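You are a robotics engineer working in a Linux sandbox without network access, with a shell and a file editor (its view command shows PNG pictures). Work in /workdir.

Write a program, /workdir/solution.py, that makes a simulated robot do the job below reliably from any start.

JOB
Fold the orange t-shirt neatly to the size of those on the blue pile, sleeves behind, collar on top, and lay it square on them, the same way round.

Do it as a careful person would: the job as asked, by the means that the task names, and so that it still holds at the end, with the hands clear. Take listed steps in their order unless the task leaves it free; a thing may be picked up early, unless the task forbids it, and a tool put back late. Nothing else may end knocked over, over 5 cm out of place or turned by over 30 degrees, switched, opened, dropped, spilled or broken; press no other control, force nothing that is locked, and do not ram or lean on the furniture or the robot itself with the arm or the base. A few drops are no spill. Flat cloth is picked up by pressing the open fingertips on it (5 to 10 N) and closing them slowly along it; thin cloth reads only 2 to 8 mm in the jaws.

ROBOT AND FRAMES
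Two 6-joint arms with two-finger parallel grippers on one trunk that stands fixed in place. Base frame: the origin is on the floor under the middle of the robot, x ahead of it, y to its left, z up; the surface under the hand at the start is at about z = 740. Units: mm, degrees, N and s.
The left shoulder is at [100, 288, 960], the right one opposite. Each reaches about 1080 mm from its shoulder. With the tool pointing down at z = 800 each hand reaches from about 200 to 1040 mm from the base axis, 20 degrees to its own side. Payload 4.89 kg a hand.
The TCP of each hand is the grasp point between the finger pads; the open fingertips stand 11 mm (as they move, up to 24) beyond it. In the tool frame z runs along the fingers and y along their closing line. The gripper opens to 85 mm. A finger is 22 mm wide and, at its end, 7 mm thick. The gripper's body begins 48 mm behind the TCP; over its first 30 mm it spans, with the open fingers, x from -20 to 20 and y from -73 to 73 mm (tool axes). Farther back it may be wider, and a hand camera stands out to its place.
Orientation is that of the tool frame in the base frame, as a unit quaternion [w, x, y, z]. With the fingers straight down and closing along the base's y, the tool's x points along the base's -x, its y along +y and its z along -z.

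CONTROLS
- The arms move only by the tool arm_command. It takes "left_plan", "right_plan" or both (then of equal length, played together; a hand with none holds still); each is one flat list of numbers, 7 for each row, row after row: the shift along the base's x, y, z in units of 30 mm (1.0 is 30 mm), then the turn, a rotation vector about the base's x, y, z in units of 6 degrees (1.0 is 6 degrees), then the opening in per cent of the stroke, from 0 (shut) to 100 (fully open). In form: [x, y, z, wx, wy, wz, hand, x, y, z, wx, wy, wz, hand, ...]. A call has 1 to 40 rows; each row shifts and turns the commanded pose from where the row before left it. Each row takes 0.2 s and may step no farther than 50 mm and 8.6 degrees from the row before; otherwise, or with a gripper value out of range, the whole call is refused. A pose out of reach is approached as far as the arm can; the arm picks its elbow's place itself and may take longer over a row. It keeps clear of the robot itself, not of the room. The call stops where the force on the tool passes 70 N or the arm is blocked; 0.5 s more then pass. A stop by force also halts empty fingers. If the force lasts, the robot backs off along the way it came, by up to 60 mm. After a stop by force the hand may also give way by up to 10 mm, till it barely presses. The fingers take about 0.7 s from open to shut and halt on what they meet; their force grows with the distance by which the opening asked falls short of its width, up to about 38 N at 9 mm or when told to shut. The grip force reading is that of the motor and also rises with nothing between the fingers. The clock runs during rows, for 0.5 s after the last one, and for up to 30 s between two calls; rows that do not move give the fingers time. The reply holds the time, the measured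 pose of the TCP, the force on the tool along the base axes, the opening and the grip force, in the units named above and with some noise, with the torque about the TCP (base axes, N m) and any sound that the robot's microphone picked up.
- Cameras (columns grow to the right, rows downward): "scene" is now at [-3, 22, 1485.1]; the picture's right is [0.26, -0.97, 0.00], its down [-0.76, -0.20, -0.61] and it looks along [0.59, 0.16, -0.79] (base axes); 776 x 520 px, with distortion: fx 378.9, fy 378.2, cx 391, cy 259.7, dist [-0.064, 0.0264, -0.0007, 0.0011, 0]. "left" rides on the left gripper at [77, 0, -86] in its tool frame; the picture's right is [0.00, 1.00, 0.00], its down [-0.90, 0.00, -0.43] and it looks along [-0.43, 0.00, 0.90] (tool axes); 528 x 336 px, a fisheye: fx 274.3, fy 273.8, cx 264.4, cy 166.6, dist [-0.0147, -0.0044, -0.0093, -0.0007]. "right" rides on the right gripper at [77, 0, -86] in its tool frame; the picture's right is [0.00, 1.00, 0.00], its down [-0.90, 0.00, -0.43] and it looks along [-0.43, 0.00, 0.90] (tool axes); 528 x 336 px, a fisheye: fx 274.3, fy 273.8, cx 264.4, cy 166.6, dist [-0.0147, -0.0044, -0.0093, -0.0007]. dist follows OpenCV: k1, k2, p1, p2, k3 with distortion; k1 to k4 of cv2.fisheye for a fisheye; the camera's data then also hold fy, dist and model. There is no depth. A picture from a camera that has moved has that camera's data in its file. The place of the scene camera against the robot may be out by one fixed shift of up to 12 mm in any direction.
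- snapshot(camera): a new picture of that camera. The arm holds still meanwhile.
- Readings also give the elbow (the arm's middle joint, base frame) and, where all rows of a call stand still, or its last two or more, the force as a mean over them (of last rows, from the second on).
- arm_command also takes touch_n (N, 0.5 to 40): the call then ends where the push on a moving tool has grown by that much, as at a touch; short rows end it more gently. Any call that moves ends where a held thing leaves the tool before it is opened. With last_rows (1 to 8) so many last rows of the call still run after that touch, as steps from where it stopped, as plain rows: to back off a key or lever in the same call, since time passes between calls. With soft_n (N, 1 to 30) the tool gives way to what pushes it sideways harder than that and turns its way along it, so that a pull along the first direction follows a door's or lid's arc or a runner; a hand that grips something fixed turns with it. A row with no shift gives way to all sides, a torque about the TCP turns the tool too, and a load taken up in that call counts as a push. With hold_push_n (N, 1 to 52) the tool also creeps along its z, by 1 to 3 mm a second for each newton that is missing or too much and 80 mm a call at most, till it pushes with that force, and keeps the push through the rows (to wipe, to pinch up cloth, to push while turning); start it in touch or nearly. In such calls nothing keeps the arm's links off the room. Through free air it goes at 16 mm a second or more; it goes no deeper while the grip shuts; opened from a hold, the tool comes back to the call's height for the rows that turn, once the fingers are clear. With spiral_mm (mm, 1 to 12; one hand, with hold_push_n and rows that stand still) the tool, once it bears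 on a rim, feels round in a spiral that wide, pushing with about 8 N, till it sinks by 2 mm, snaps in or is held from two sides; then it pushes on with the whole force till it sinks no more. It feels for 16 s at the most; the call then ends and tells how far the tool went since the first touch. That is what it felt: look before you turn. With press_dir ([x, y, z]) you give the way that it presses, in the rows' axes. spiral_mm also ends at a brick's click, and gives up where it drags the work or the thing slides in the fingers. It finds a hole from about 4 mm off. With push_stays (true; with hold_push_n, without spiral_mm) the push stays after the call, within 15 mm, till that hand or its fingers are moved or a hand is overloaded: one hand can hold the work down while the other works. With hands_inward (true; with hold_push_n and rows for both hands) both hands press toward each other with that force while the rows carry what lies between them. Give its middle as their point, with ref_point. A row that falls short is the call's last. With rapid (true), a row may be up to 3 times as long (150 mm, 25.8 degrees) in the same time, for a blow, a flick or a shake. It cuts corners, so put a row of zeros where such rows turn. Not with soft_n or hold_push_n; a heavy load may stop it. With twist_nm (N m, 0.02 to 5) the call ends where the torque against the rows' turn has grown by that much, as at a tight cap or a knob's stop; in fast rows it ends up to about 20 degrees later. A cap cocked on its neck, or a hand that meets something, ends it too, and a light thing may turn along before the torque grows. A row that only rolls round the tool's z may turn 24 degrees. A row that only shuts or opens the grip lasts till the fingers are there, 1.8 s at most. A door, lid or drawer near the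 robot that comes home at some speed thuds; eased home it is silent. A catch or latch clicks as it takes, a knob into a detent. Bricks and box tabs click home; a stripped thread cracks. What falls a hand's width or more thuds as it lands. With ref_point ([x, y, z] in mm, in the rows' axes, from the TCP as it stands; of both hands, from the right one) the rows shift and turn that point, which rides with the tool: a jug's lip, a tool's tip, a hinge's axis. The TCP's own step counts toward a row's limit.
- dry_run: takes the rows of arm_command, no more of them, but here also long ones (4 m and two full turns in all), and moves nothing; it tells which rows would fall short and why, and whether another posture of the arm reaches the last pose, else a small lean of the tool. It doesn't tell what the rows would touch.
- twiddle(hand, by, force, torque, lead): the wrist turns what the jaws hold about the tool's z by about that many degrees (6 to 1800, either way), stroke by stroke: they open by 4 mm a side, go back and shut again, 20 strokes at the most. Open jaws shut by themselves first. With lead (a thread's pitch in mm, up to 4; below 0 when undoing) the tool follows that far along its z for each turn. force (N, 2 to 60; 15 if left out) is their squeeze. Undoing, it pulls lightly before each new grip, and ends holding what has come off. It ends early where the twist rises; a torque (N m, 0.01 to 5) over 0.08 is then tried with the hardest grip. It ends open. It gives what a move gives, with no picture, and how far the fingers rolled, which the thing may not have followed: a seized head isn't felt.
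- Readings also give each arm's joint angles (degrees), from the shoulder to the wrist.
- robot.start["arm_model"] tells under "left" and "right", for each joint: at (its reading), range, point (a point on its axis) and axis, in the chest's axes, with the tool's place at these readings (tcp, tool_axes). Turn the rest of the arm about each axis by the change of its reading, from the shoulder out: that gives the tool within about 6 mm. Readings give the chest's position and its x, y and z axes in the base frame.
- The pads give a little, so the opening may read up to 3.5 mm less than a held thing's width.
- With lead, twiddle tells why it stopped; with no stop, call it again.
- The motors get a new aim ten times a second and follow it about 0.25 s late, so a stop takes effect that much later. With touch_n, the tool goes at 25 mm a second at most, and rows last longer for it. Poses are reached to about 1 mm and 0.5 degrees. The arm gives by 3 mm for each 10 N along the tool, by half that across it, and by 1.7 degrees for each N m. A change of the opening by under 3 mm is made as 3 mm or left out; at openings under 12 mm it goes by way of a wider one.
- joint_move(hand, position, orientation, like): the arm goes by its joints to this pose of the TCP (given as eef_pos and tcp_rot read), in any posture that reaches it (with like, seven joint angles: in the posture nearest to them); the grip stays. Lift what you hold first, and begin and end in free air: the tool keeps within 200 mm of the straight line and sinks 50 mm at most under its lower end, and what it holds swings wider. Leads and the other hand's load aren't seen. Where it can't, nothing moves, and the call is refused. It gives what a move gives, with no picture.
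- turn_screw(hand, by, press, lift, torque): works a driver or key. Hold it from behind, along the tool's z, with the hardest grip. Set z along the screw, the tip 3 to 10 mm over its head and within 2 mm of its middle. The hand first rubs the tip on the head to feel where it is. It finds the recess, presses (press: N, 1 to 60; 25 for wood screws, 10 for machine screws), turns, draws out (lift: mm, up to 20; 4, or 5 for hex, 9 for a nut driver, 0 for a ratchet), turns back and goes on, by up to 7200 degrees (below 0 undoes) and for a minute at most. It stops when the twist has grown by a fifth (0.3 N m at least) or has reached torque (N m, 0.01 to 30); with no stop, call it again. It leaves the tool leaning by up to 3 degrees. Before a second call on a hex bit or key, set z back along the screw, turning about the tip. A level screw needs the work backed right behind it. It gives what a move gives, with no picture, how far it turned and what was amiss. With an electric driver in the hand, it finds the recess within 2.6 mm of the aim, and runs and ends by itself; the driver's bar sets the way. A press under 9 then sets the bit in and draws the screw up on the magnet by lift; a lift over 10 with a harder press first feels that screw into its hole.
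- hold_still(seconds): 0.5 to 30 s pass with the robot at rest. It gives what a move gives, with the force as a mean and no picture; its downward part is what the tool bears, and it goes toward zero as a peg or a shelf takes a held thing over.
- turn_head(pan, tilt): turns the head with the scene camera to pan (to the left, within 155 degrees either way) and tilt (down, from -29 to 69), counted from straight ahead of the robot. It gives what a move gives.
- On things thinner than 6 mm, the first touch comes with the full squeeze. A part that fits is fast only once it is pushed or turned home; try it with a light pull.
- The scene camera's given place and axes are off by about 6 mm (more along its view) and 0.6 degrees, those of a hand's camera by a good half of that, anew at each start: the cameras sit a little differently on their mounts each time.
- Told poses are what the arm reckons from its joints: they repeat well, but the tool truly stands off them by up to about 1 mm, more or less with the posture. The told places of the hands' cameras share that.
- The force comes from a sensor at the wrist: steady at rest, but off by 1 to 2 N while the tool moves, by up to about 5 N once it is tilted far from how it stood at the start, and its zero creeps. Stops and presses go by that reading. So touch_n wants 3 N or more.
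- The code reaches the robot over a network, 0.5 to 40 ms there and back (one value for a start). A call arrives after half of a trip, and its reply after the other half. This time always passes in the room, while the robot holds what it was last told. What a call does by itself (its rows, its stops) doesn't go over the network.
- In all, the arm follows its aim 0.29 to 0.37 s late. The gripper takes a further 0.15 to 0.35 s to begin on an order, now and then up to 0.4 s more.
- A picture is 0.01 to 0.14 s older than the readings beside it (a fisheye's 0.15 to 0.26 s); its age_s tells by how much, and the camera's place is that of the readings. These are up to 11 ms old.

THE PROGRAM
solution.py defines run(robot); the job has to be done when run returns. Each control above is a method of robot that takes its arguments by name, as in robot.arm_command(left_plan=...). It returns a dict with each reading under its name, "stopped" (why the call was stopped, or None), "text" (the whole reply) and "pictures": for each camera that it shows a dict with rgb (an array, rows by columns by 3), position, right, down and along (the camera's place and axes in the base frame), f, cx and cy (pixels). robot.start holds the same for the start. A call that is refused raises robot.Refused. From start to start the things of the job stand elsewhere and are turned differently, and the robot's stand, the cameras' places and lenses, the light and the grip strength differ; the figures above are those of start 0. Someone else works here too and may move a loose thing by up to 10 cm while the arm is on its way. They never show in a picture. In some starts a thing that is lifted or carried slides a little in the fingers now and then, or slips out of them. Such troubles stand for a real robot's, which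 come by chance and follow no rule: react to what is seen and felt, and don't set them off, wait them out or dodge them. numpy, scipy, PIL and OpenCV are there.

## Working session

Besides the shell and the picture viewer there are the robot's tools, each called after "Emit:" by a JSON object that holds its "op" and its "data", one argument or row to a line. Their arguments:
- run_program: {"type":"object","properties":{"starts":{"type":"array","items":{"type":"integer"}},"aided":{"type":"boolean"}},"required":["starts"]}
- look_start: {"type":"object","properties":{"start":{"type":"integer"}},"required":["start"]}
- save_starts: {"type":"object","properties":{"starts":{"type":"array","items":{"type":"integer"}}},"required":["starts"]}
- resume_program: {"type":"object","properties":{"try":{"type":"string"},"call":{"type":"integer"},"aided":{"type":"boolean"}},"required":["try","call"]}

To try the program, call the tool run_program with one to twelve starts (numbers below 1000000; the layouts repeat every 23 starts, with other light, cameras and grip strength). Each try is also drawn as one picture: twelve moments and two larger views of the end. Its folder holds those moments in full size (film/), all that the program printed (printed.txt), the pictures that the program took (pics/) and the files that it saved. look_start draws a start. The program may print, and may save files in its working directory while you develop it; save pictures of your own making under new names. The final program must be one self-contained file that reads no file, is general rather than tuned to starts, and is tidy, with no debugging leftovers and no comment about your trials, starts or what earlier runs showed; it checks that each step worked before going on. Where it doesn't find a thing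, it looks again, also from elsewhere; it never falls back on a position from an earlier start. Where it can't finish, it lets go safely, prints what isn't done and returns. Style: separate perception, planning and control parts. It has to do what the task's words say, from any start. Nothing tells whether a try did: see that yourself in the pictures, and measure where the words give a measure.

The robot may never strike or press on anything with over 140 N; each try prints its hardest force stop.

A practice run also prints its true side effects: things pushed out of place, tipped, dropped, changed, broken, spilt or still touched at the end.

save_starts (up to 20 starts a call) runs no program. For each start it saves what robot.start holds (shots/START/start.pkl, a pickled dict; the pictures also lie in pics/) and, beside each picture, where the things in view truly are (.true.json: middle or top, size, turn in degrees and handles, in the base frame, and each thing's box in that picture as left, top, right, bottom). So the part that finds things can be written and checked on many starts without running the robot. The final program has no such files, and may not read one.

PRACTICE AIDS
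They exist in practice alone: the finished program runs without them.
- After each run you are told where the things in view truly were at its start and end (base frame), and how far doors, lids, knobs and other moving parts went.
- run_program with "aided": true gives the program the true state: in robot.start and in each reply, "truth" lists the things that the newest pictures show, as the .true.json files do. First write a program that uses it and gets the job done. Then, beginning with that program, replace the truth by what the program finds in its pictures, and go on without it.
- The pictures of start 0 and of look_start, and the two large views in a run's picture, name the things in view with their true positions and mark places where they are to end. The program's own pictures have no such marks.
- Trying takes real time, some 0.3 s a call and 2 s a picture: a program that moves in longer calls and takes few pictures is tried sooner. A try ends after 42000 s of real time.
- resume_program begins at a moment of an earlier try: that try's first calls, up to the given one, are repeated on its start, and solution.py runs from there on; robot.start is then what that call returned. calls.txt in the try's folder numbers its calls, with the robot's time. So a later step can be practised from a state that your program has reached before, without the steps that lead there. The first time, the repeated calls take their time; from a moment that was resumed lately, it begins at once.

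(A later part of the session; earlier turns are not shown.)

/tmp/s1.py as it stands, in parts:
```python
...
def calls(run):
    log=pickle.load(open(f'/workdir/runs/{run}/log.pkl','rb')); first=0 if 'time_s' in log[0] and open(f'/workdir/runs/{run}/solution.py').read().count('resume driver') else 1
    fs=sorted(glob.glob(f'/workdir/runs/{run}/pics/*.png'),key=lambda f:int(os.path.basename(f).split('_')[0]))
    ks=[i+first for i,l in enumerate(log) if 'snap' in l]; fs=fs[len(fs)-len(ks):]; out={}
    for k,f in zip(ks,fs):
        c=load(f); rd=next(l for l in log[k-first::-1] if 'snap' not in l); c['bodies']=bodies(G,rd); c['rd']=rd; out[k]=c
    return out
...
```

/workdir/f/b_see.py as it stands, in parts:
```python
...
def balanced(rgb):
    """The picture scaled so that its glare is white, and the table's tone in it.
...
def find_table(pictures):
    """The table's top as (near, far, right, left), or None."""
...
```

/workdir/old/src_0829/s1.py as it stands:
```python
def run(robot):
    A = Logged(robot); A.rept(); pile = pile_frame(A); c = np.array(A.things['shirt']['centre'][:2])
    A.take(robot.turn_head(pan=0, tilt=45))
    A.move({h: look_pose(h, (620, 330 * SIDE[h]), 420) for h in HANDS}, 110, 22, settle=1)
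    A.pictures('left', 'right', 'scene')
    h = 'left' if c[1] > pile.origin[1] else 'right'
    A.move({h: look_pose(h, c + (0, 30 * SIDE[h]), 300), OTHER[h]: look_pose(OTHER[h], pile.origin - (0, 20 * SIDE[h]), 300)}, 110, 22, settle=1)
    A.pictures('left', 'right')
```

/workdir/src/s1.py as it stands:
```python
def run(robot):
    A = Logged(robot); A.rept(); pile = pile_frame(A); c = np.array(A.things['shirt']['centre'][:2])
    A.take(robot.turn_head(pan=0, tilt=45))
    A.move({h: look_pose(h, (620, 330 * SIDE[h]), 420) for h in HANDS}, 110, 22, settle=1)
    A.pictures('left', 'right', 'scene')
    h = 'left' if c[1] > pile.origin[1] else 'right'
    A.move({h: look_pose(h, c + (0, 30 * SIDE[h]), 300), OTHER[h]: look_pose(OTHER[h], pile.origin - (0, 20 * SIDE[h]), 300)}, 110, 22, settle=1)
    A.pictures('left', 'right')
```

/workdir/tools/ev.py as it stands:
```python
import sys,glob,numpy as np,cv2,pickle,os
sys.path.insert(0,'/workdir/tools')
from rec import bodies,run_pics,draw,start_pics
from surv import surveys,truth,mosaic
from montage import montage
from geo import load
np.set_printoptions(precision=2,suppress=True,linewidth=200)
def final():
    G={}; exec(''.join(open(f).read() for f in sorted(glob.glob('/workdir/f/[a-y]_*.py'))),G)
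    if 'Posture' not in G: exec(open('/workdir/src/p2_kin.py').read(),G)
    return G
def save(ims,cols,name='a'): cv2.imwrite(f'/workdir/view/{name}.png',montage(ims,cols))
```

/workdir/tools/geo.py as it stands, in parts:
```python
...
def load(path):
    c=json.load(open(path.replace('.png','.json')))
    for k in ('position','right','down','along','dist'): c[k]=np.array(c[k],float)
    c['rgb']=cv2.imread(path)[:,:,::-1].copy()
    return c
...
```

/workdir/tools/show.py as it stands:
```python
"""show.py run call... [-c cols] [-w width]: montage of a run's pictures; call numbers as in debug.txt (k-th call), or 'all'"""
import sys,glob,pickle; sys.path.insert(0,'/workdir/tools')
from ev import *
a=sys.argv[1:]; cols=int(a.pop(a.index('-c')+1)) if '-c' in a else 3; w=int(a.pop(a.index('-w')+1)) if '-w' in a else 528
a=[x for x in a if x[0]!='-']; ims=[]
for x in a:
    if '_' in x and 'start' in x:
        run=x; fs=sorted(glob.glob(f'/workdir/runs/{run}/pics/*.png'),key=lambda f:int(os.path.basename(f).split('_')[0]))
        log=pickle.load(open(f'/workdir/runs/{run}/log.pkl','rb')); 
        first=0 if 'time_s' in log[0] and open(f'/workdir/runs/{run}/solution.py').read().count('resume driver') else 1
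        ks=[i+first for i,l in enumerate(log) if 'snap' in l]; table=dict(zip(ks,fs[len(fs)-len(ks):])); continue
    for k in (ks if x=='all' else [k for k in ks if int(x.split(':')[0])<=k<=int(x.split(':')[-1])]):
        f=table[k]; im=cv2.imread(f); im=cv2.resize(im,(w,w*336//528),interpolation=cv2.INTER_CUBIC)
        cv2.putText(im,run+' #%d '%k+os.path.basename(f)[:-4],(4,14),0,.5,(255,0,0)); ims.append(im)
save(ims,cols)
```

Emit:
{"op": "run_program", "data": {
  "starts": [52,41,37,53,48,45,38,39],
  "aided": true
}}

```text
start 52: the program ran to its end; ended at 185 s after 102 calls; force stops 0; side effects: none; picture: runs/029_start52/film.png
truly, at the start (base frame, mm): orange t-shirt middle [678.0, -61.0, 770.0], its own corners (two of the hem, then the upper outer ends) [[612.0, -15.0, 742.0], [657.0, -84.0, 745.0], [636.0, -137.0, 741.0], [657.0, 42.0, 741.0]], the middle of its top edge [762.0, -119.0, 749.0], 18% lying open; folded t-shirt middle [649.0, -326.0, 771.0], turned -92.0 degrees; folded t-shirt middle [646.0, -337.0, 750.0], turned -94.0 degrees
truly, at the end (base frame, mm): orange t-shirt middle [574.0, 176.0, 757.0], its own corners (two of the hem, then the upper outer ends) [[527.0, 136.0, 742.0], [601.0, 31.0, 742.0], [520.0, -51.0, 749.0], [583.0, 381.0, 748.0]], the middle of its top edge [516.0, 151.0, 753.0], 32% lying open; folded t-shirt middle [649.0, -326.0, 771.0], turned -92.0 degrees; folded t-shirt middle [646.0, -337.0, 750.0], turned -94.0 degrees
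#29 Setback: the cloth's tip is not where it was.
#35 Setback: the cloth's tip is not where it was.
#41 Setback: the cloth's tip is not where it was.
#63 Setback: the cloth's tip is not where it was.
#79 Setback: the cloth's tip is not where it was.
#85 Setback: the cloth's tip is not where it was.
#91 Setback: the cloth's tip is not where it was.
#97 Setback: the cloth's tip is not where it was.
#101 Not done: the shirt does not lie folded on the pile.

start 41: the program ran to its end; ended at 437 s after 294 calls; force stops 0; side effects: none; picture: runs/029_start41/film.png
truly, at the start (base frame, mm): orange t-shirt middle [814.0, 19.0, 770.0], its own corners (two of the hem, then the upper outer ends) [[892.0, 2.0, 742.0], [824.0, 48.0, 745.0], [822.0, 105.0, 741.0], [873.0, -68.0, 741.0]], the middle of its top edge [714.0, 39.0, 749.0], 18% lying open; folded t-shirt middle [815.0, 337.0, 771.0], turned 85.0 degrees
truly, at the end (base frame, mm): orange t-shirt middle [824.0, 342.0, 792.0], its own corners (two of the hem, then the upper outer ends) [[707.0, 314.0, 783.0], [744.0, 420.0, 787.0], [780.0, 362.0, 791.0], [802.0, 327.0, 784.0]], the middle of its top edge [696.0, 359.0, 792.0], 30% lying open; folded t-shirt middle [807.0, 334.0, 771.0], turned 86.0 degrees; folded t-shirt middle [803.0, 347.0, 750.0], turned 85.0 degrees
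#27 Setback: the shirt did not open out.
#41 Setback: the shirt did not open out.
#66 Setback: the shirt did not open out.
#81 Setback: the shirt did not open out.
#132 Setback: the shirt lies face up.
#185 Setback: the shirt lies face up.
#286 The shirt measures 240 by 230 mm and lies within 14 mm of the pile's edges.

start 37: the program ran to its end; ended at 292 s after 189 calls; force stops 0; side effects: none; picture: runs/029_start37/film.png
truly, at the start (base frame, mm): orange t-shirt middle [565.0, 37.0, 770.0], its own corners (two of the hem, then the upper outer ends) [[489.0, 61.0, 742.0], [553.0, 9.0, 745.0], [549.0, -48.0, 741.0], [515.0, 129.0, 741.0]], the middle of its top edge [663.0, 7.0, 749.0], 18% lying open; folded t-shirt middle [588.0, -324.0, 771.0], turned -72.0 degrees; folded t-shirt middle [590.0, -326.0, 750.0], turned -75.0 degrees
truly, at the end (base frame, mm): orange t-shirt middle [508.0, 122.0, 752.0], its own corners (two of the hem, then the upper outer ends) [[419.0, -147.0, 748.0], [649.0, -53.0, 751.0], [560.0, 214.0, 741.0], [612.0, 103.0, 741.0]], the middle of its top edge [451.0, 301.0, 742.0], 38% lying open
#94 The shirt measures 245 by 204 mm and lies within 9 mm of the pile's edges.
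#97 Setback: forced.
#135 Setback: the shirt did not open out.
#150 Setback: the shirt did not open out.
#175 Setback: the shirt did not open out.
#189 Setback: the shirt did not open out.
#189 cut

start 53: the program ran to its end; ended at 337 s after 219 calls; force stops 0; side effects: tee pile was pushed out of place; picture: runs/029_start53/film.png
truly, at the start (base frame, mm): orange t-shirt middle [820.0, -34.0, 770.0], its own corners (two of the hem, then the upper outer ends) [[899.0, -47.0, 742.0], [828.0, -4.0, 745.0], [823.0, 53.0, 741.0], [883.0, -117.0, 741.0]], the middle of its top edge [719.0, -19.0, 749.0], 18% lying open; folded t-shirt middle [719.0, 352.0, 771.0], turned 89.0 degrees; folded t-shirt middle [722.0, 362.0, 750.0], turned 86.0 degrees
truly, at the end (base frame, mm): orange t-shirt middle [577.0, -84.0, 753.0], its own corners (two of the hem, then the upper outer ends) [[688.0, -153.0, 752.0], [695.0, -22.0, 770.0], [543.0, 4.0, 780.0], [564.0, -75.0, 768.0]], the middle of its top edge [708.0, -92.0, 743.0], 27% lying open
#102 The shirt measures 237 by 212 mm and lies within 10 mm of the pile's edges.
#105 Setback: forced.
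#142 Setback: the shirt did not open out.
#156 Setback: the shirt did not open out.
#218 Setback: the cloth slipped out of the left hand.
#219 cut

start 48: the program ran to its end; ended at 46 s after 59 calls; force stops 0; side effects: none; picture: runs/029_start48/film.png
truly, at the start (base frame, mm): orange t-shirt middle [762.0, -20.0, 770.0], its own corners (two of the hem, then the upper outer ends) [[682.0, -29.0, 742.0], [762.0, -51.0, 745.0], [782.0, -104.0, 741.0], [678.0, 43.0, 741.0]], the middle of its top edge [863.0, -7.0, 749.0], 18% lying open
truly, at the end (base frame, mm): orange t-shirt middle [762.0, -20.0, 770.0], its own corners (two of the hem, then the upper outer ends) [[682.0, -29.0, 742.0], [762.0, -51.0, 745.0], [782.0, -104.0, 741.0], [678.0, 43.0, 741.0]], the middle of its top edge [863.0, -7.0, 749.0], 18% lying open
#9 Setback: the shirt is not seen clearly.
#16 Setback: the shirt is not seen clearly.
#23 Setback: the shirt is not seen clearly.
#30 Setback: the shirt is not seen clearly.
#37 Setback: the shirt is not seen clearly.
#44 Setback: the shirt is not seen clearly.
#51 Setback: the shirt is not seen clearly.
#58 Setback: the shirt is not seen clearly.
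#58 Not done: the shirt does not lie folded on the pile.

start 45: the program ran to its end; ended at 171 s after 117 calls; force stops 0; side effects: none; picture: runs/029_start45/film.png
truly, at the start (base frame, mm): orange t-shirt middle [827.0, 212.0, 770.0], its own corners (two of the hem, then the upper outer ends) [[764.0, 263.0, 742.0], [805.0, 190.0, 745.0], [781.0, 139.0, 741.0], [813.0, 316.0, 741.0]], the middle of its top edge [907.0, 149.0, 749.0], 18% lying open; folded t-shirt middle [775.0, -296.0, 771.0], turned -112.0 degrees; folded t-shirt middle [770.0, -300.0, 750.0], turned -115.0 degrees
truly, at the end (base frame, mm): orange t-shirt middle [756.0, -277.0, 793.0], its own corners (two of the hem, then the upper outer ends) [[880.0, -244.0, 785.0], [829.0, -351.0, 783.0], [772.0, -298.0, 782.0], [777.0, -316.0, 791.0]], the middle of its top edge [877.0, -309.0, 786.0], 28% lying open; folded t-shirt middle [766.0, -275.0, 771.0], turned -109.0 degrees; folded t-shirt middle [767.0, -281.0, 750.0], turned -110.0 degrees
#105 The shirt measures 236 by 219 mm and lies within 6 mm of the pile's edges.

start 38: the program ran to its end; ended at 280 s after 178 calls; force stops 0; side effects: none; picture: runs/029_start38/film.png
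truly, at the start (base frame, mm): orange t-shirt middle [472.0, -108.0, 770.0], its own corners (two of the hem, then the upper outer ends) [[391.0, -103.0, 742.0], [466.0, -138.0, 745.0], [476.0, -194.0, 741.0], [400.0, -31.0, 741.0]], the middle of its top edge [573.0, -113.0, 749.0], 18% lying open; folded t-shirt middle [522.0, -469.0, 771.0], turned -96.0 degrees; folded t-shirt middle [519.0, -482.0, 750.0], turned -98.0 degrees
truly, at the end (base frame, mm): orange t-shirt middle [491.0, -475.0, 792.0], its own corners (two of the hem, then the upper outer ends) [[593.0, -457.0, 785.0], [575.0, -544.0, 787.0], [486.0, -536.0, 782.0], [538.0, -391.0, 782.0]], the middle of its top edge [620.0, -510.0, 791.0], 28% lying open; folded t-shirt middle [522.0, -469.0, 771.0], turned -96.0 degrees; folded t-shirt middle [519.0, -482.0, 750.0], turned -98.0 degrees
#17 Setback: the shirt hung doubled.
#42 Setback: the shirt did not open out.
#80 Setback: the shirt lies face up.
#174 The shirt measures 236 by 223 mm and lies within 17 mm of the pile's edges.

start 39: the program ran to its end; ended at 147 s after 99 calls; force stops 0; side effects: none; picture: runs/029_start39/film.png
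truly, at the start (base frame, mm): orange t-shirt middle [527.0, 16.0, 770.0], its own corners (two of the hem, then the upper outer ends) [[446.0, 17.0, 742.0], [522.0, -15.0, 745.0], [535.0, -70.0, 741.0], [452.0, 90.0, 741.0]], the middle of its top edge [629.0, 15.0, 749.0], 17% lying open; folded t-shirt middle [592.0, -249.0, 771.0], turned -118.0 degrees; folded t-shirt middle [586.0, -250.0, 750.0], turned -120.0 degrees
truly, at the end (base frame, mm): orange t-shirt middle [572.0, -247.0, 793.0], its own corners (two of the hem, then the upper outer ends) [[677.0, -267.0, 783.0], [637.0, -341.0, 791.0], [541.0, -305.0, 782.0], [578.0, -265.0, 795.0]], the middle of its top edge [682.0, -318.0, 789.0], 28% lying open; folded t-shirt middle [592.0, -249.0, 771.0], turned -118.0 degrees; folded t-shirt middle [586.0, -250.0, 750.0], turned -120.0 degrees
#95 The shirt measures 241 by 211 mm and lies within 7 mm of the pile's edges.
```

```bash
cd /workdir; head -24 runs/029_start48/debug.txt | cut -c1-200; echo; cut -c1-200 runs/029_start52/debug.txt | head -90; python3 tools/show.py 029_start48 3:9 029_start52 3:41 -c 4 -w 480
```

```text
#1 survey/turn_head t1.1 W3  | [617,231,1033] y0 l0 F[0.0,0.1,0.1] w85.1 | [513,-226,1078] y-0 l0 F[-0.1,0.2,-0.1] w85.1
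#2 survey/look t2.5 W6  | [656,330,1156] y-0 l13 F[-0.1,0.2,0.5] w85.1 | [655,-330,1156] y0 l13 F[0.0,-0.2,0.9] w85.1
      truth [[682,-29,742],[762,-51,745],[782,-104,741],[678,43,741]] neck [863.0, -7.0, 749.0] top 828.0
      find_table (498,1.55e+03,-838,998)
      find_pile [812.6,-338.1]
#6 measure_pile/look t4.2 W15  | [655,330,1156] y-0 l13 F[0.0,0.2,0.3] w85.1 | [816,-341,1042] y-0 l7 F[-0.4,-0.6,0.4] w85.1
      seam_depth -0.0112
      seam_depth 0.0472
      measure_pile F(821,-338,204.3)
#8 take_corner t5.9 W21  | [947,192,1088] y0 l24 F[-0.2,0.0,-0.6] w85.1 | [520,-450,1061] y-0 l0 F[-0.1,0.1,0.2] w85.1
>>> Setback: the shirt is not seen clearly.
#10 survey/turn_head t7.2 W26  | [947,192,1089] y0 l24 F[0.0,-0.7,-0.5] w85.1 | [520,-450,1061] y0 l0 F[-0.1,0.0,0.3] w85.1
#11 survey/look t8.9 W30  | [655,331,1157] y-0 l13 F[-0.6,0.1,0.6] w85.1 | [655,-329,1156] y0 l13 F[-0.2,-0.7,0.4] w85.1
      find_pile [813.3,-337.6]
#15 take_corner t11.2 W40  | [945,189,1089] y0 l24 F[-0.1,-0.3,-0.5] w85.1 | [520,-450,1060] y-0 l0 F[-0.1,-0.2,0.5] w85.1
>>> Setback: the shirt is not seen clearly.
#17 survey/turn_head t12.4 W44  | [945,190,1088] y0 l24 F[-0.4,-0.2,-0.9] w85.1 | [520,-451,1060] y-0 l0 F[-0.2,-0.2,0.1] w85.1
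#18 survey/look t14.1 W48  | [655,330,1157] y-0 l13 F[0.1,-0.2,0.4] w85.1 | [655,-330,1156] y0 l13 F[-0.3,-0.9,0.4] w85.1
      find_pile [813.4,-338.0]
#22 take_corner t16.2 W57  | [947,190,1088] y0 l23 F[0.2,-0.1,-0.8] w85.1 | [520,-450,1061] y0 l0 F[-0.1,0.0,0.5] w85.1
>>> Setback: the shirt is not seen clearly.
#24 survey/turn_head t17.5 W61  | [947,190,1088] y0 l24 F[-0.2,-0.2,-0.4] w85.1 | [520,-450,1061] y0 l0 F[0.0,0.5,0.2] w85.1
#25 survey/look t19.3 W66  | [656,330,1156] y-0 l13 F[-0.4,0.6,0.1] w85.1 | [655,-330,1156] y-0 l13 F[0.0,-0.6,0.9] w85.1
      find_pile [814.0,-338.2]

#1 survey/turn_head t1.1 W2  | [679,255,1036] y0 l0 F[0.2,0.2,0.0] w85.1 | [664,-303,1041] y0 l0 F[0.0,0.0,-0.1] w85.1
#2 survey/look t2.4 W5  | [656,330,1156] y-0 l13 F[0.3,-0.4,0.5] w85.1 | [655,-330,1156] y-0 l13 F[-0.5,-0.2,0.6] w85.1
      truth [[612,-15,742],[657,-84,745],[636,-137,741],[657,42,741]] neck [762.0, -119.0, 749.0] top 828.0
      find_table (148,1.55e+03,-872,802)
      find_pile [644.8,-331.2]
#6 measure_pile/look t4.0 W15  | [655,330,1157] y-0 l13 F[0.0,-0.3,-0.2] w85.1 | [680,-331,1036] y0 l13 F[-0.3,-0.3,0.4] w85.1
      seam_depth 0.065
      seam_depth -0.00491
      measure_pile F(646,-332,176.8)
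      MODE front
#8 take_corner t5.9 W20  | [495,660,1036] y0 l13 F[-0.8,-0.4,0.8] w85.1 | [520,-450,1060] y0 l0 F[-0.2,0.0,0.2] w85.1
#10 take_corner/pinch t8.3 W27  | [657,46,821] y-48 l0 F[-0.6,0.3,-0.6] w40.5 | [520,-450,1060] y-0 l0 F[0.0,-0.2,0.1] w85.1
      aim [656.8,46.0] [-13.5,-2.1]
#12 take_corner/pinch t10.0 W53  | [644,44,743] y-48 l0 F[0.3,-0.5,1.0] w40.5 | [520,-450,1060] y0 l0 F[0.0,0.1,0.2] w85.1
#13 take_corner/pinch t11.5 W103  | [644,44,744] y-48 l0 F[-1.8,-1.3,6.4] w5.3 | [520,-450,1061] y0 l0 F[0.0,0.1,0.0] w85.1
#14 take_opposite_corner/lay_rope t14.4 W215  | [570,-133,1338] y-90 l27 F[-0.6,0.2,-2.3] w5.3 | [520,-450,1060] y0 l0 F[-0.1,-0.1,0.0] w85.1
#15 take_opposite_corner/lay_rope t19.9 W380  | [571,398,760] y-90 l0 F[-0.5,-0.7,0.1] w5.3 | [605,-73,1066] y-0 l13 F[-0.6,-0.4,-0.2] w85.1
      truth [[656,165,741],[509,60,741],[551,-58,745],[571,382,755]] neck [585.0, 134.0, 768.0] top 794.0
#17 take_opposite_corner/pinch t21.9 W419  | [571,398,760] y-90 l0 F[-0.4,-1.0,0.1] w5.3 | [562,-44,822] y85 l0 F[0.4,-0.6,0.6] w39.6
      aim [561.8,-43.6] [-0.2,3.1]
#19 take_opposite_corner/pinch t23.6 W450  | [570,397,760] y-90 l0 F[-0.6,-0.6,0.0] w5.3 | [562,-40,742] y84 l0 F[-0.1,-0.5,1.2] w39.6
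#20 take_opposite_corner/pinch t25.5 W488  | [570,397,760] y-90 l0 F[-0.3,-0.5,-0.1] w5.3 | [562,-40,743] y84 l1 F[-0.3,-1.2,6.8] w4.4
#21 lay/hang t27.7 W543  | [795,281,1110] y-90 l0 F[-0.4,-0.4,-0.4] w5.3 | [794,-147,1107] y90 l2 F[-0.2,0.3,-0.6] w3.9
#22 hang/tauten t28.6 W564  | [795,293,1111] y-90 l0 F[-0.4,-0.6,-1.1] w5.3 | [795,-159,1110] y90 l0 F[-0.3,0.5,0.2] w3.9
#23 hang/tauten t29.5 W589  | [795,305,1109] y-90 l0 F[-0.3,-1.0,-0.6] w5.3 | [796,-172,1111] y90 l0 F[-0.1,1.8,0.3] w3.9
#24 take_sleeves/lay t32.9 W690  | [425,306,754] y-90 l0 F[0.0,-1.7,-0.7] w5.3 | [425,-172,754] y90 l0 F[0.3,1.4,0.4] w3.9
#25 take_sleeves/release t35.1 W755  | [425,306,754] y-90 l0 F[0.2,-0.1,-0.3] w5.3 | [417,-181,864] y90 l0 F[0.0,-0.1,-0.1] w23.9
#26 take_sleeves/look t37.2 W810  | [425,306,754] y-90 l0 F[-0.7,-0.4,-0.5] w5.3 | [633,-6,1139] y0 l11 F[-0.6,0.0,0.4] w85.1
      truth [[689,297,760],[661,-34,746],[411,-55,572],[426,291,749]] neck [416.0, 118.0, 588.0] top 781.0
      find_skirt (F(226,139,358.8),0.745)
      find_sleeves {l:([425.2,306.0],[0.0,1.0]),r:([424.7,-172.0],[-0.0,-1.0])}
#28 take_sleeves/pinch t39.4 W867  | [426,306,754] y-90 l0 F[0.0,-0.8,-0.9] w5.3 | [424,-156,822] y90 l0 F[-0.1,0.1,0.5] w40.0
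      truth [[689,297,760],[661,-34,746],[411,-53,571],[426,291,749]] neck [416.0, 118.0, 588.0] top 781.0
>>> Setback: the cloth's tip is not where it was.
#30 recover/release t41.5 W921  | [425,306,754] y-90 l0 F[0.0,-0.8,-0.6] w5.3 | [414,-163,932] y90 l0 F[-0.2,-0.3,-0.9] w23.9
#31 take_opposite_corner/lay_rope t44.7 W997  | [570,-132,1340] y-90 l27 F[0.1,0.5,-1.7] w5.3 | [520,-450,1060] y0 l0 F[-0.5,-0.1,0.0] w23.9
#32 take_opposite_corner/lay_rope t50.2 W1161  | [570,397,760] y-90 l0 F[-0.2,-0.4,-0.4] w5.3 | [606,-72,1066] y0 l13 F[-0.7,-0.1,0.1] w85.1
      truth [[500,181,741],[620,-7,741],[580,-33,751],[571,382,755]] neck [536.0, 157.0, 757.0] top 787.0
#34 take_opposite_corner/pinch t52.4 W1230  | [570,397,760] y-90 l0 F[-0.3,-0.9,0.2] w5.3 | [438,-24,823] y91 l0 F[0.0,-0.6,0.2] w40.5
>>> Setback: the cloth's tip is not where it was.
#36 recover/release t54.5 W1290  | [570,397,760] y-90 l0 F[-0.4,-0.8,0.1] w5.3 | [431,-33,932] y91 l0 F[0.2,-0.5,-0.5] w23.7
#37 take_opposite_corner/lay_rope t57.7 W1372  | [570,-133,1340] y-90 l27 F[-0.3,-0.7,-1.7] w5.3 | [520,-450,1061] y0 l0 F[-0.6,0.2,0.0] w23.7
#38 take_opposite_corner/lay_rope t63.3 W1530  | [571,398,760] y-90 l0 F[0.4,-0.9,0.1] w5.3 | [606,-72,1066] y-0 l13 F[-0.7,-0.3,0.0] w84.9
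      truth [[507,144,742],[620,-16,742],[577,-40,746],[572,382,754]] neck [523.0, 163.0, 759.0] top 786.0
#40 take_opposite_corner/pinch t65.7 W1607  | [571,398,760] y-90 l0 F[0.5,-0.4,0.0] w5.3 | [439,-19,823] y98 l0 F[-0.2,0.1,0.2] w39.6
      truth [[507,144,742],[620,-16,742],[577,-40,746],[572,382,754]] neck [523.0, 163.0, 759.0] top 787.0
>>> Setback: the cloth's tip is not where it was.
#42 recover/release t67.7 W1668  | [571,397,760] y-90 l0 F[0.1,-0.6,-0.1] w5.3 | [431,-28,932] y98 l0 F[-0.1,-0.3,0.0] w23.7
#43 take_opposite_corner/lay_rope t71.0 W1755  | [570,-133,1340] y-90 l27 F[-1.0,-0.5,-2.4] w5.3 | [520,-450,1060] y-0 l0 F[0.1,0.2,-0.4] w23.7
#44 take_opposite_corner/lay_rope t76.4 W1908  | [570,398,761] y-90 l0 F[-0.3,-1.3,-0.2] w4.8 | [606,-72,1066] y0 l13 F[-0.9,0.2,0.3] w85.1
      truth [[495,171,745],[605,-15,742],[573,-42,744],[571,383,755]] neck [523.0, 161.0, 754.0] top 787.0
#46 take_opposite_corner/pinch t78.5 W1973  | [570,398,761] y-90 l0 F[-0.5,-0.9,0.2] w4.8 | [563,-28,823] y87 l0 F[-0.1,-0.2,0.4] w40.0
      truth [[495,171,745],[605,-15,742],[573,-42,744],[571,382,755]] neck [523.0, 161.0, 754.0] top 787.0
      aim [563.1,-27.9] [-1.4,3.1]
#48 take_opposite_corner/pinch t80.2 W2022  | [570,398,761] y-90 l0 F[-0.5,-0.3,0.0] w4.8 | [562,-25,742] y87 l0 F[0.0,-0.7,2.3] w40.5
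#49 take_opposite_corner/pinch t81.9 W2077  | [570,398,761] y-90 l0 F[-0.3,-0.2,-0.2] w4.8 | [563,-24,743] y87 l0 F[-1.4,-0.6,7.2] w4.8
#50 lay/hang t84.2 W2149  | [795,273,1110] y-90 l0 F[-0.1,-0.4,-0.9] w4.8 | [794,-139,1108] y90 l3 F[-0.1,0.2,-0.4] w3.9
#51 hang/tauten t85.1 W2174  | [795,286,1110] y-90 l0 F[-0.3,-1.2,-0.8] w4.8 | [795,-152,1110] y90 l0 F[-0.3,0.6,-0.7] w3.9
#52 hang/tauten t86.0 W2197  | [795,298,1110] y-90 l0 F[-0.2,-1.1,-0.6] w4.8 | [795,-164,1110] y90 l0 F[-1.0,1.3,-0.5] w3.9
#53 take_sleeves/lay t89.4 W2302  | [426,299,754] y-90 l0 F[-0.1,-1.4,-0.4] w4.8 | [425,-164,754] y90 l0 F[0.1,0.8,-0.3] w3.9
#54 take_sleeves/release t91.4 W2362  | [426,298,754] y-90 l0 F[0.0,-0.4,-0.4] w4.8 | [417,-173,864] y90 l0 F[0.4,-0.3,-0.6] w23.9
#55 take_sleeves/look t93.3 W2413  | [425,299,754] y-90 l0 F[-0.6,-0.3,-0.8] w4.8 | [632,-7,1139] y0 l11 F[-0.9,-0.4,0.1] w84.9
      truth [[700,273,743],[681,-56,751],[405,-115,667],[426,284,749]] neck [435.0, 53.0, 702.0] top 781.0
      find_skirt (F(227,115,359.0),0.801)
      find_sleeves {l:([425.8,298.7],[0.0,1.0]),r:([425.5,-163.9],[-0.0,-1.0])}
#57 take_sleeves/pinch t95.5 W2478  | [425,298,754] y-90 l0 F[-0.4,-0.3,0.2] w4.8 | [425,-147,822] y90 l0 F[0.1,-0.5,0.1] w39.6
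      truth [[700,273,743],[681,-56,751],[406,-116,667],[426,283,748]] neck [436.0, 53.0, 702.0] top 781.0
      aim [425.5,-146.9] [0.1,18.3]
#59 take_sleeves/pinch t97.2 W2528  | [425,298,754] y-90 l0 F[-0.2,-0.4,-0.2] w4.8 | [426,-128,742] y90 l0 F[-0.4,0.0,0.4] w39.6
#60 take_sleeves/pinch t98.6 W2568  | [425,298,754] y-90 l0 F[-0.2,-0.4,-0.1] w4.8 | [425,-129,740] y90 l0 F[0.0,-0.3,0.5] w0.0
#61 take_sleeves/pinch t100.2 W2610  | [426,299,754] y-90 l0 F[0.0,-0.5,-0.4] w4.8 | [426,-129,800] y90 l0 F[-0.1,-0.1,-0.7] w29.9
#62 take_sleeves/pinch t101.2 W2638  | [425,298,754] y-90 l0 F[-0.1,-0.3,-0.4] w4.8 | [426,-128,823] y90 l0 F[0.4,0.1,-0.2] w40.0
>>> Setback: the cloth's tip is not where it was.
#64 recover/release t103.3 W2698  | [425,298,754] y-90 l0 F[0.1,-0.1,-0.1] w4.8 | [416,-136,932] y90 l0 F[-0.7,-0.1,-0.7] w23.9
#65 take_opposite_corner/lay_rope t106.4 W2777  | [570,-133,1340] y-90 l27 F[0.0,-0.7,-2.1] w4.8 | [520,-450,1060] y-0 l0 F[-0.6,0.0,-0.2] w23.9
#66 take_opposite_corner/lay_rope t111.9 W2917  | [570,398,760] y-90 l0 F[-0.4,-0.5,-0.9] w4.8 | [606,-72,1066] y-0 l13 F[0.1,0.1,0.1] w84.9
      truth [[562,147,742],[596,-23,744],[560,-39,742],[571,382,754]] neck [491.0, 153.0, 749.0] top 786.0
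#68 take_opposite_corner/pinch t114.0 W2967  | [570,398,760] y-90 l0 F[-0.5,-0.3,-0.8] w4.8 | [545,-29,823] y79 l0 F[-0.6,-0.5,-0.2] w40.5
      truth [[562,146,742],[596,-23,744],[560,-39,742],[571,382,754]] neck [491.0, 153.0, 749.0] top 787.0
      aim [544.3,-28.3] [-2.1,2.9]
#70 take_opposite_corner/pinch t115.7 W3008  | [570,398,760] y-90 l0 F[-0.2,-0.2,0.0] w4.8 | [542,-26,742] y79 l0 F[-0.4,0.2,1.2] w40.5
#71 take_opposite_corner/pinch t117.5 W3052  | [570,397,760] y-90 l0 F[-0.2,-0.2,-0.2] w4.8 | [543,-25,743] y79 l0 F[-0.4,-0.5,6.9] w5.3
#72 lay/hang t120.5 W3125  | [795,274,1110] y-90 l0 F[-0.3,-0.5,-0.9] w4.8 | [796,-140,1107] y90 l3 F[-0.1,-0.3,-0.4] w4.4
#73 hang/tauten t121.4 W3144  | [794,287,1110] y-90 l0 F[-0.5,-1.6,-0.3] w4.8 | [794,-152,1110] y90 l0 F[-0.7,0.8,-0.2] w4.4
#74 take_sleeves/lay t124.8 W3226  | [426,286,754] y-90 l0 F[-0.2,0.2,-0.6] w4.8 | [425,-153,754] y90 l0 F[0.2,0.2,-0.6] w4.4
#75 take_sleeves/release t127.0 W3279  | [426,286,754] y-90 l0 F[-0.1,0.4,-0.3] w4.8 | [417,-161,864] y90 l0 F[-0.6,0.1,-0.2] w24.4
#76 take_sleeves/look t129.7 W3347  | [426,286,754] y-90 l0 F[0.0,-0.1,-0.2] w4.8 | [632,-7,1139] y0 l11 F[-0.5,-0.7,-0.3] w85.1
      truth [[702,286,742],[721,-59,751],[433,-149,698],[427,271,748]] neck [443.0, 40.0, 732.0] top 780.0
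      find_skirt (F(248,80,363.6),0.811)
      find_sleeves {l:([425.5,286.3],[0.0,1.0]),r:([425.2,-152.6],[-0.0,-1.0])}
```

View /workdir/view/a.png

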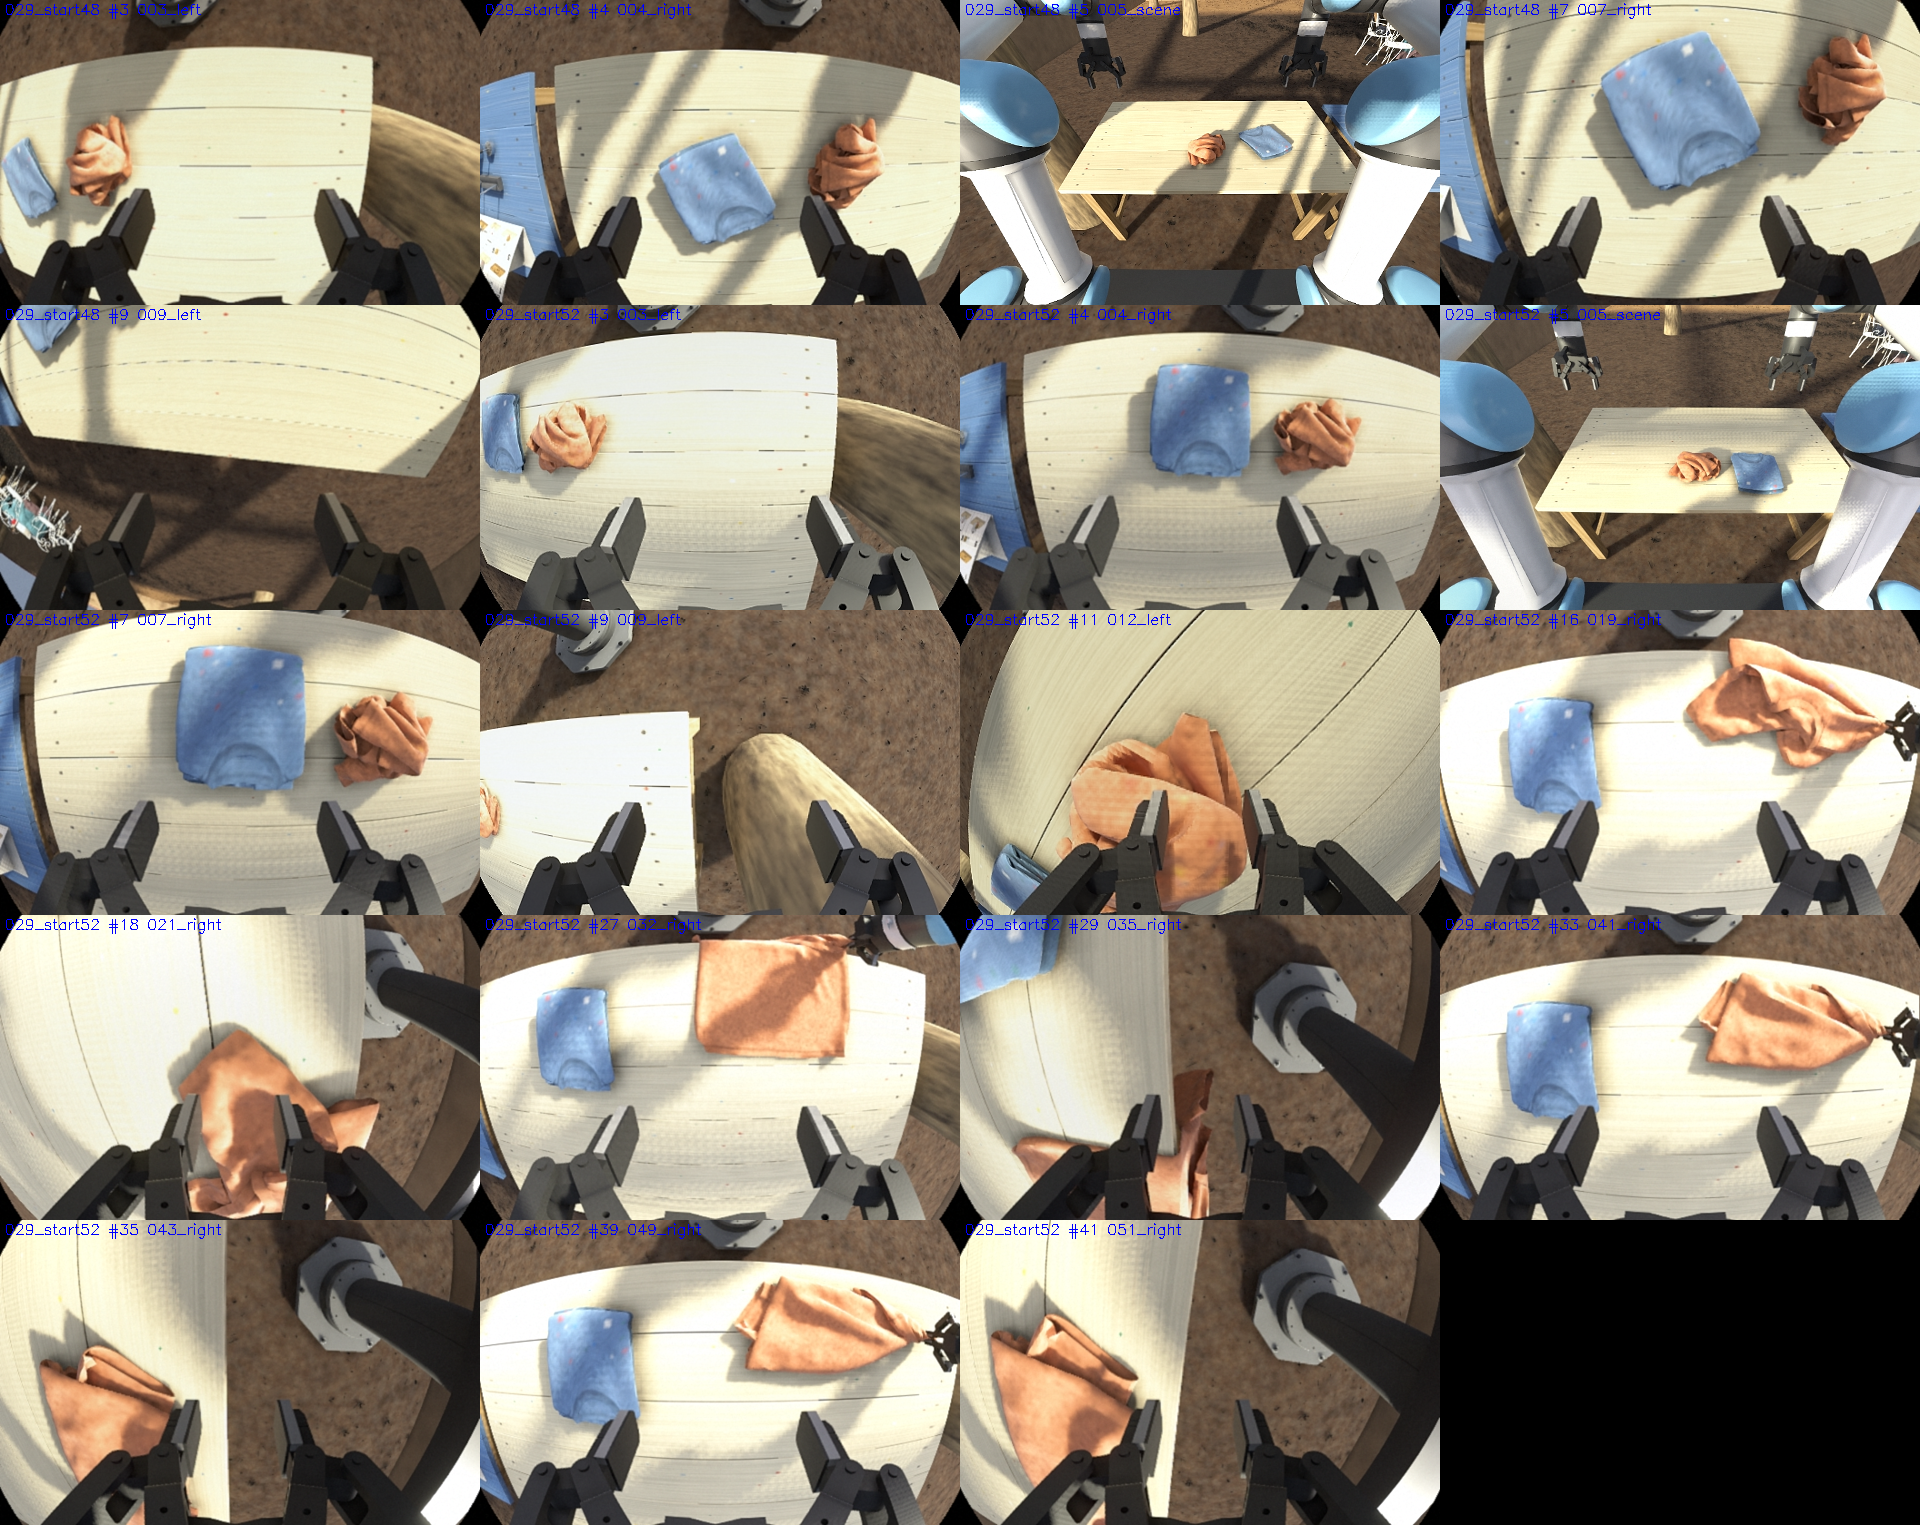

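```bash
cd /workdir && cat tools/surv.py; cat tools/tables.json; cat > /tmp/t1.py <<'E'
from s1 import *
import json
TT=json.load(open('/workdir/tools/tables.json'))
def all_surveys():
    out={}
    for d in sorted(glob.glob('/workdir/runs/0*')):
        run=os.path.basename(d)
        if not os.path.exists(d+'/debug.txt') or not os.path.exists(d+'/log.pkl'): continue
        if 'survey/look' not in ''.join(open(d+'/debug.txt').readlines()[:3]): continue
        C=calls(run); ks=sorted(C)[:3]; out[run]=[C[k] for k in ks]
    for n,pics in surveys_(): out['013_start%d'%n]=pics
    return out
def surveys_():
    return []
if __name__=='__main__':
    S=all_surveys()
    for run,pics in S.items():
        n=int(run.split('start')[1]); print(run,TT[str(n%23)],np.round(find_table(pics)),[np.round(balanced(c['rgb'])[1],2).tolist() for c in pics])
E
cd /tmp && python3 t1.py
```

```text
import sys,glob,numpy as np,cv2,pickle
sys.path.insert(0,'/workdir/tools')
from rec import *
from montage import montage
def surveys(G):
    out={}
    for r in sorted(glob.glob('/workdir/runs/01[34]_start*')):
        n=int(r.split('start')[1])
        if n==113: continue
        out[n%23]=list(run_pics(G,r.split('/')[-1]).values())
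    return dict(sorted(out.items()))
def mosaic(v):
    W=np.array([l[2] for l in v.layers]); C=np.array([l[0] for l in v.layers]); k=W.argmax(0)
    im=np.take_along_axis(C,k[None,...,None],0)[0]*(W.max(0)>0)[...,None]
    return im[...,::-1].astype(np.uint8).copy()
if __name__=='__main__':
    G=lib('p0_head','p1_see','p2_kin'); ims=[]
    for n,p in surveys(G).items():
        v=G['TopView'](p[:3],(100,1500,-1000,1000),judge=lambda c,w:(c[...,0]*0,c[...,0]*0+1),height=0,cell=5)
        im=mosaic(v)[::-1,::-1].copy(); cv2.putText(im,str(n),(4,16),0,.6,(0,255,255)); ims.append(im)
    cv2.imwrite('/workdir/view/a.png',montage(ims,4))
def truth(p):
    sh=pl=None
    for c in p:
        T=c['truth']; T=T['things'] if isinstance(T,dict) else T
        for t in T or []:
            if 'orange' in t['name']: sh=t
            elif t['centre'][2]>765: pl=t
    return sh,pl
{"0": [292, 1122, -557, 842], "1": [447, 1247, -602, 797], "2": [497, 1307, -757, 647], "3": [347, 1152, -507, 887], "4": [597, 1397, -752, 642], "5": [342, 1157, -707, 702], "6": [447, 1272, -797, 607], "7": [207, 1012, -667, 757], "8": [207, 997, -757, 647], "9": [497, 1332, -762, 642], "10": [202, 992, -852, 567], "11": [397, 1207, -752, 652], "12": [247, 1067, -502, 897], "13": [397, 1212, -742, 667], "14": [297, 1112, -747, 657], "15": [197, 997, -857, 552], "16": [247, 1057, -712, 702], "17": [352, 1167, -707, 702], "18": [200, 997, -652, 752], "19": [652, 1452, -657, 747], "20": [257, 1047, -602, 807], "21": [200, 1000, -700, 700], "22": [547, 1372, -607, 807]}016_start13 [397, 1212, -742, 667] [ 398. 1212. -762.  648.] [[0.05000000074505806, 253.6199951171875], [0.05000000074505806, 250.08999633789062], [0.05999999865889549, 250.83999633789062]]
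016_start8 [207, 997, -757, 647] [ 188.  992. -752.  652.] [[0.07000000029802322, 245.5800018310547], [0.09000000357627869, 246.1199951171875], [0.10000000149011612, 211.8300018310547]]
021_start27 [597, 1397, -752, 642] [ 598. 1452. -758.  668.] [[0.10999999940395355, 254.57000732421875], [0.10999999940395355, 247.38999938964844], [0.10000000149011612, 236.19000244140625]]
021_start30 [207, 1012, -667, 757] [ 198. 1002. -652.  752.] [[0.03999999910593033, 251.86000061035156], [0.05999999865889549, 253.33999633789062], [0.05000000074505806, 222.22000122070312]]
022_start26 [347, 1152, -507, 887] [ 342. 1172. -502.  908.] [[0.07000000029802322, 247.9600067138672], [0.07000000029802322, 242.80999755859375], [0.07999999821186066, 254.3000030517578]]
022_start34 [397, 1207, -752, 652] [ 402. 1232. -748.  648.] [[0.03999999910593033, 254.82000732421875], [0.03999999910593033, 252.33999633789062], [0.05000000074505806, 214.6199951171875]]
023_start26 [347, 1152, -507, 887] [ 342. 1172. -502.  908.] [[0.07000000029802322, 246.66000366210938], [0.07000000029802322, 242.60000610351562], [0.07999999821186066, 254.3000030517578]]
023_start30 [207, 1012, -667, 757] [ 198. 1002. -652.  748.] [[0.03999999910593033, 251.7899932861328], [0.05999999865889549, 253.33999633789062], [0.05000000074505806, 222.08999633789062]]
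024_start47 [447, 1247, -602, 797] [ 448. 1288. -608.  798.] [[0.11999999731779099, 250.1999969482422], [0.12999999523162842, 243.61000061035156], [0.09000000357627869, 220.9499969482422]]
024_start50 [597, 1397, -752, 642] [ 602. 1432. -768.  648.] [[0.05999999865889549, 254.22000122070312], [0.05999999865889549, 253.7899932861328], [0.07000000029802322, 254.4199981689453]]
026_start65 [652, 1452, -657, 747] [ 642. 1482. -662.  768.] [[0.09000000357627869, 252.66000366210938], [0.09000000357627869, 253.64999389648438], [0.07999999821186066, 236.89999389648438]]
026_start70 [447, 1247, -602, 797] [ 448. 1548. -698.  872.] [[0.07000000029802322, 243.63999938964844], [0.029999999329447746, 230.77000427246094], [0.15000000596046448, 229.3300018310547]]
027_start43 [257, 1047, -602, 807] [ 252. 1068. -598.  792.] [[0.11999999731779099, 252.6699981689453], [0.07999999821186066, 252.36000061035156], [0.07999999821186066, 236.8300018310547]]
027_start59 [397, 1212, -742, 667] [ 392. 1208. -758.  658.] [[0.07000000029802322, 252.1699981689453], [0.07000000029802322, 253.6300048828125], [0.05000000074505806, 250.8300018310547]]
028_start33 [202, 992, -852, 567] [ 192.  998. -852.  548.] [[0.05000000074505806, 250.5399932861328], [0.029999999329447746, 254.02000427246094], [0.05999999865889549, 220.77999877929688]]
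028_start44 [200, 1000, -700, 700] [ 252. 1058. -708.  708.] [[0.17000000178813934, 246.64999389648438], [0.09000000357627869, 254.6699981689453], [0.07999999821186066, 254.5]]
028_start46 [292, 1122, -557, 842] [ 292. 1122. -548.  852.] [[0.05000000074505806, 252.8699951171875], [0.029999999329447746, 246.88999938964844], [0.07000000029802322, 220.8300018310547]]
028_start49 [347, 1152, -507, 887] [ 348. 1158. -502.  898.] [[0.07999999821186066, 245.1999969482422], [0.07000000029802322, 232.50999450683594], [0.05999999865889549, 217.42999267578125]]
029_start37 [297, 1112, -747, 657] [ 298. 1092. -758.  648.] [[0.07999999821186066, 245.6699981689453], [0.07000000029802322, 238.5], [0.10000000149011612, 218.64999389648438]]
029_start38 [197, 997, -857, 552] [ 148.  998. -848.  548.] [[0.09000000357627869, 254.6300048828125], [0.07999999821186066, 252.05999755859375], [0.07000000029802322, 253.9199981689453]]
029_start39 [247, 1057, -712, 702] [ 248. 1048. -708.  698.] [[0.10999999940395355, 252.7899932861328], [0.10000000149011612, 243.11000061035156], [0.10000000149011612, 214.19000244140625]]
029_start41 [200, 997, -652, 752] [ 198. 1008. -648.  752.] [[0.05999999865889549, 254.4499969482422], [0.05999999865889549, 254.5399932861328], [0.05000000074505806, 250.52999877929688]]
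029_start45 [547, 1372, -607, 807] [ 552. 1338. -598.  802.] [[0.03999999910593033, 254.3300018310547], [0.05000000074505806, 253.69000244140625], [0.05999999865889549, 248.50999450683594]]
029_start48 [497, 1307, -757, 647] [ 498. 1548. -838.  998.] [[0.1599999964237213, 242.8300018310547], [0.05999999865889549, 226.91000366210938], [0.15000000596046448, 250.64999389648438]]
029_start52 [447, 1272, -797, 607] [ 148. 1548. -872.  802.] [[0.03999999910593033, 246.9600067138672], [0.17000000178813934, 243.7899932861328], [0.15000000596046448, 222.32000732421875]]
029_start53 [207, 1012, -667, 757] [ 198.  998. -648.  752.] [[0.10000000149011612, 244.1999969482422], [0.11999999731779099, 244.52000427246094], [0.10000000149011612, 217.25999450683594]]
```

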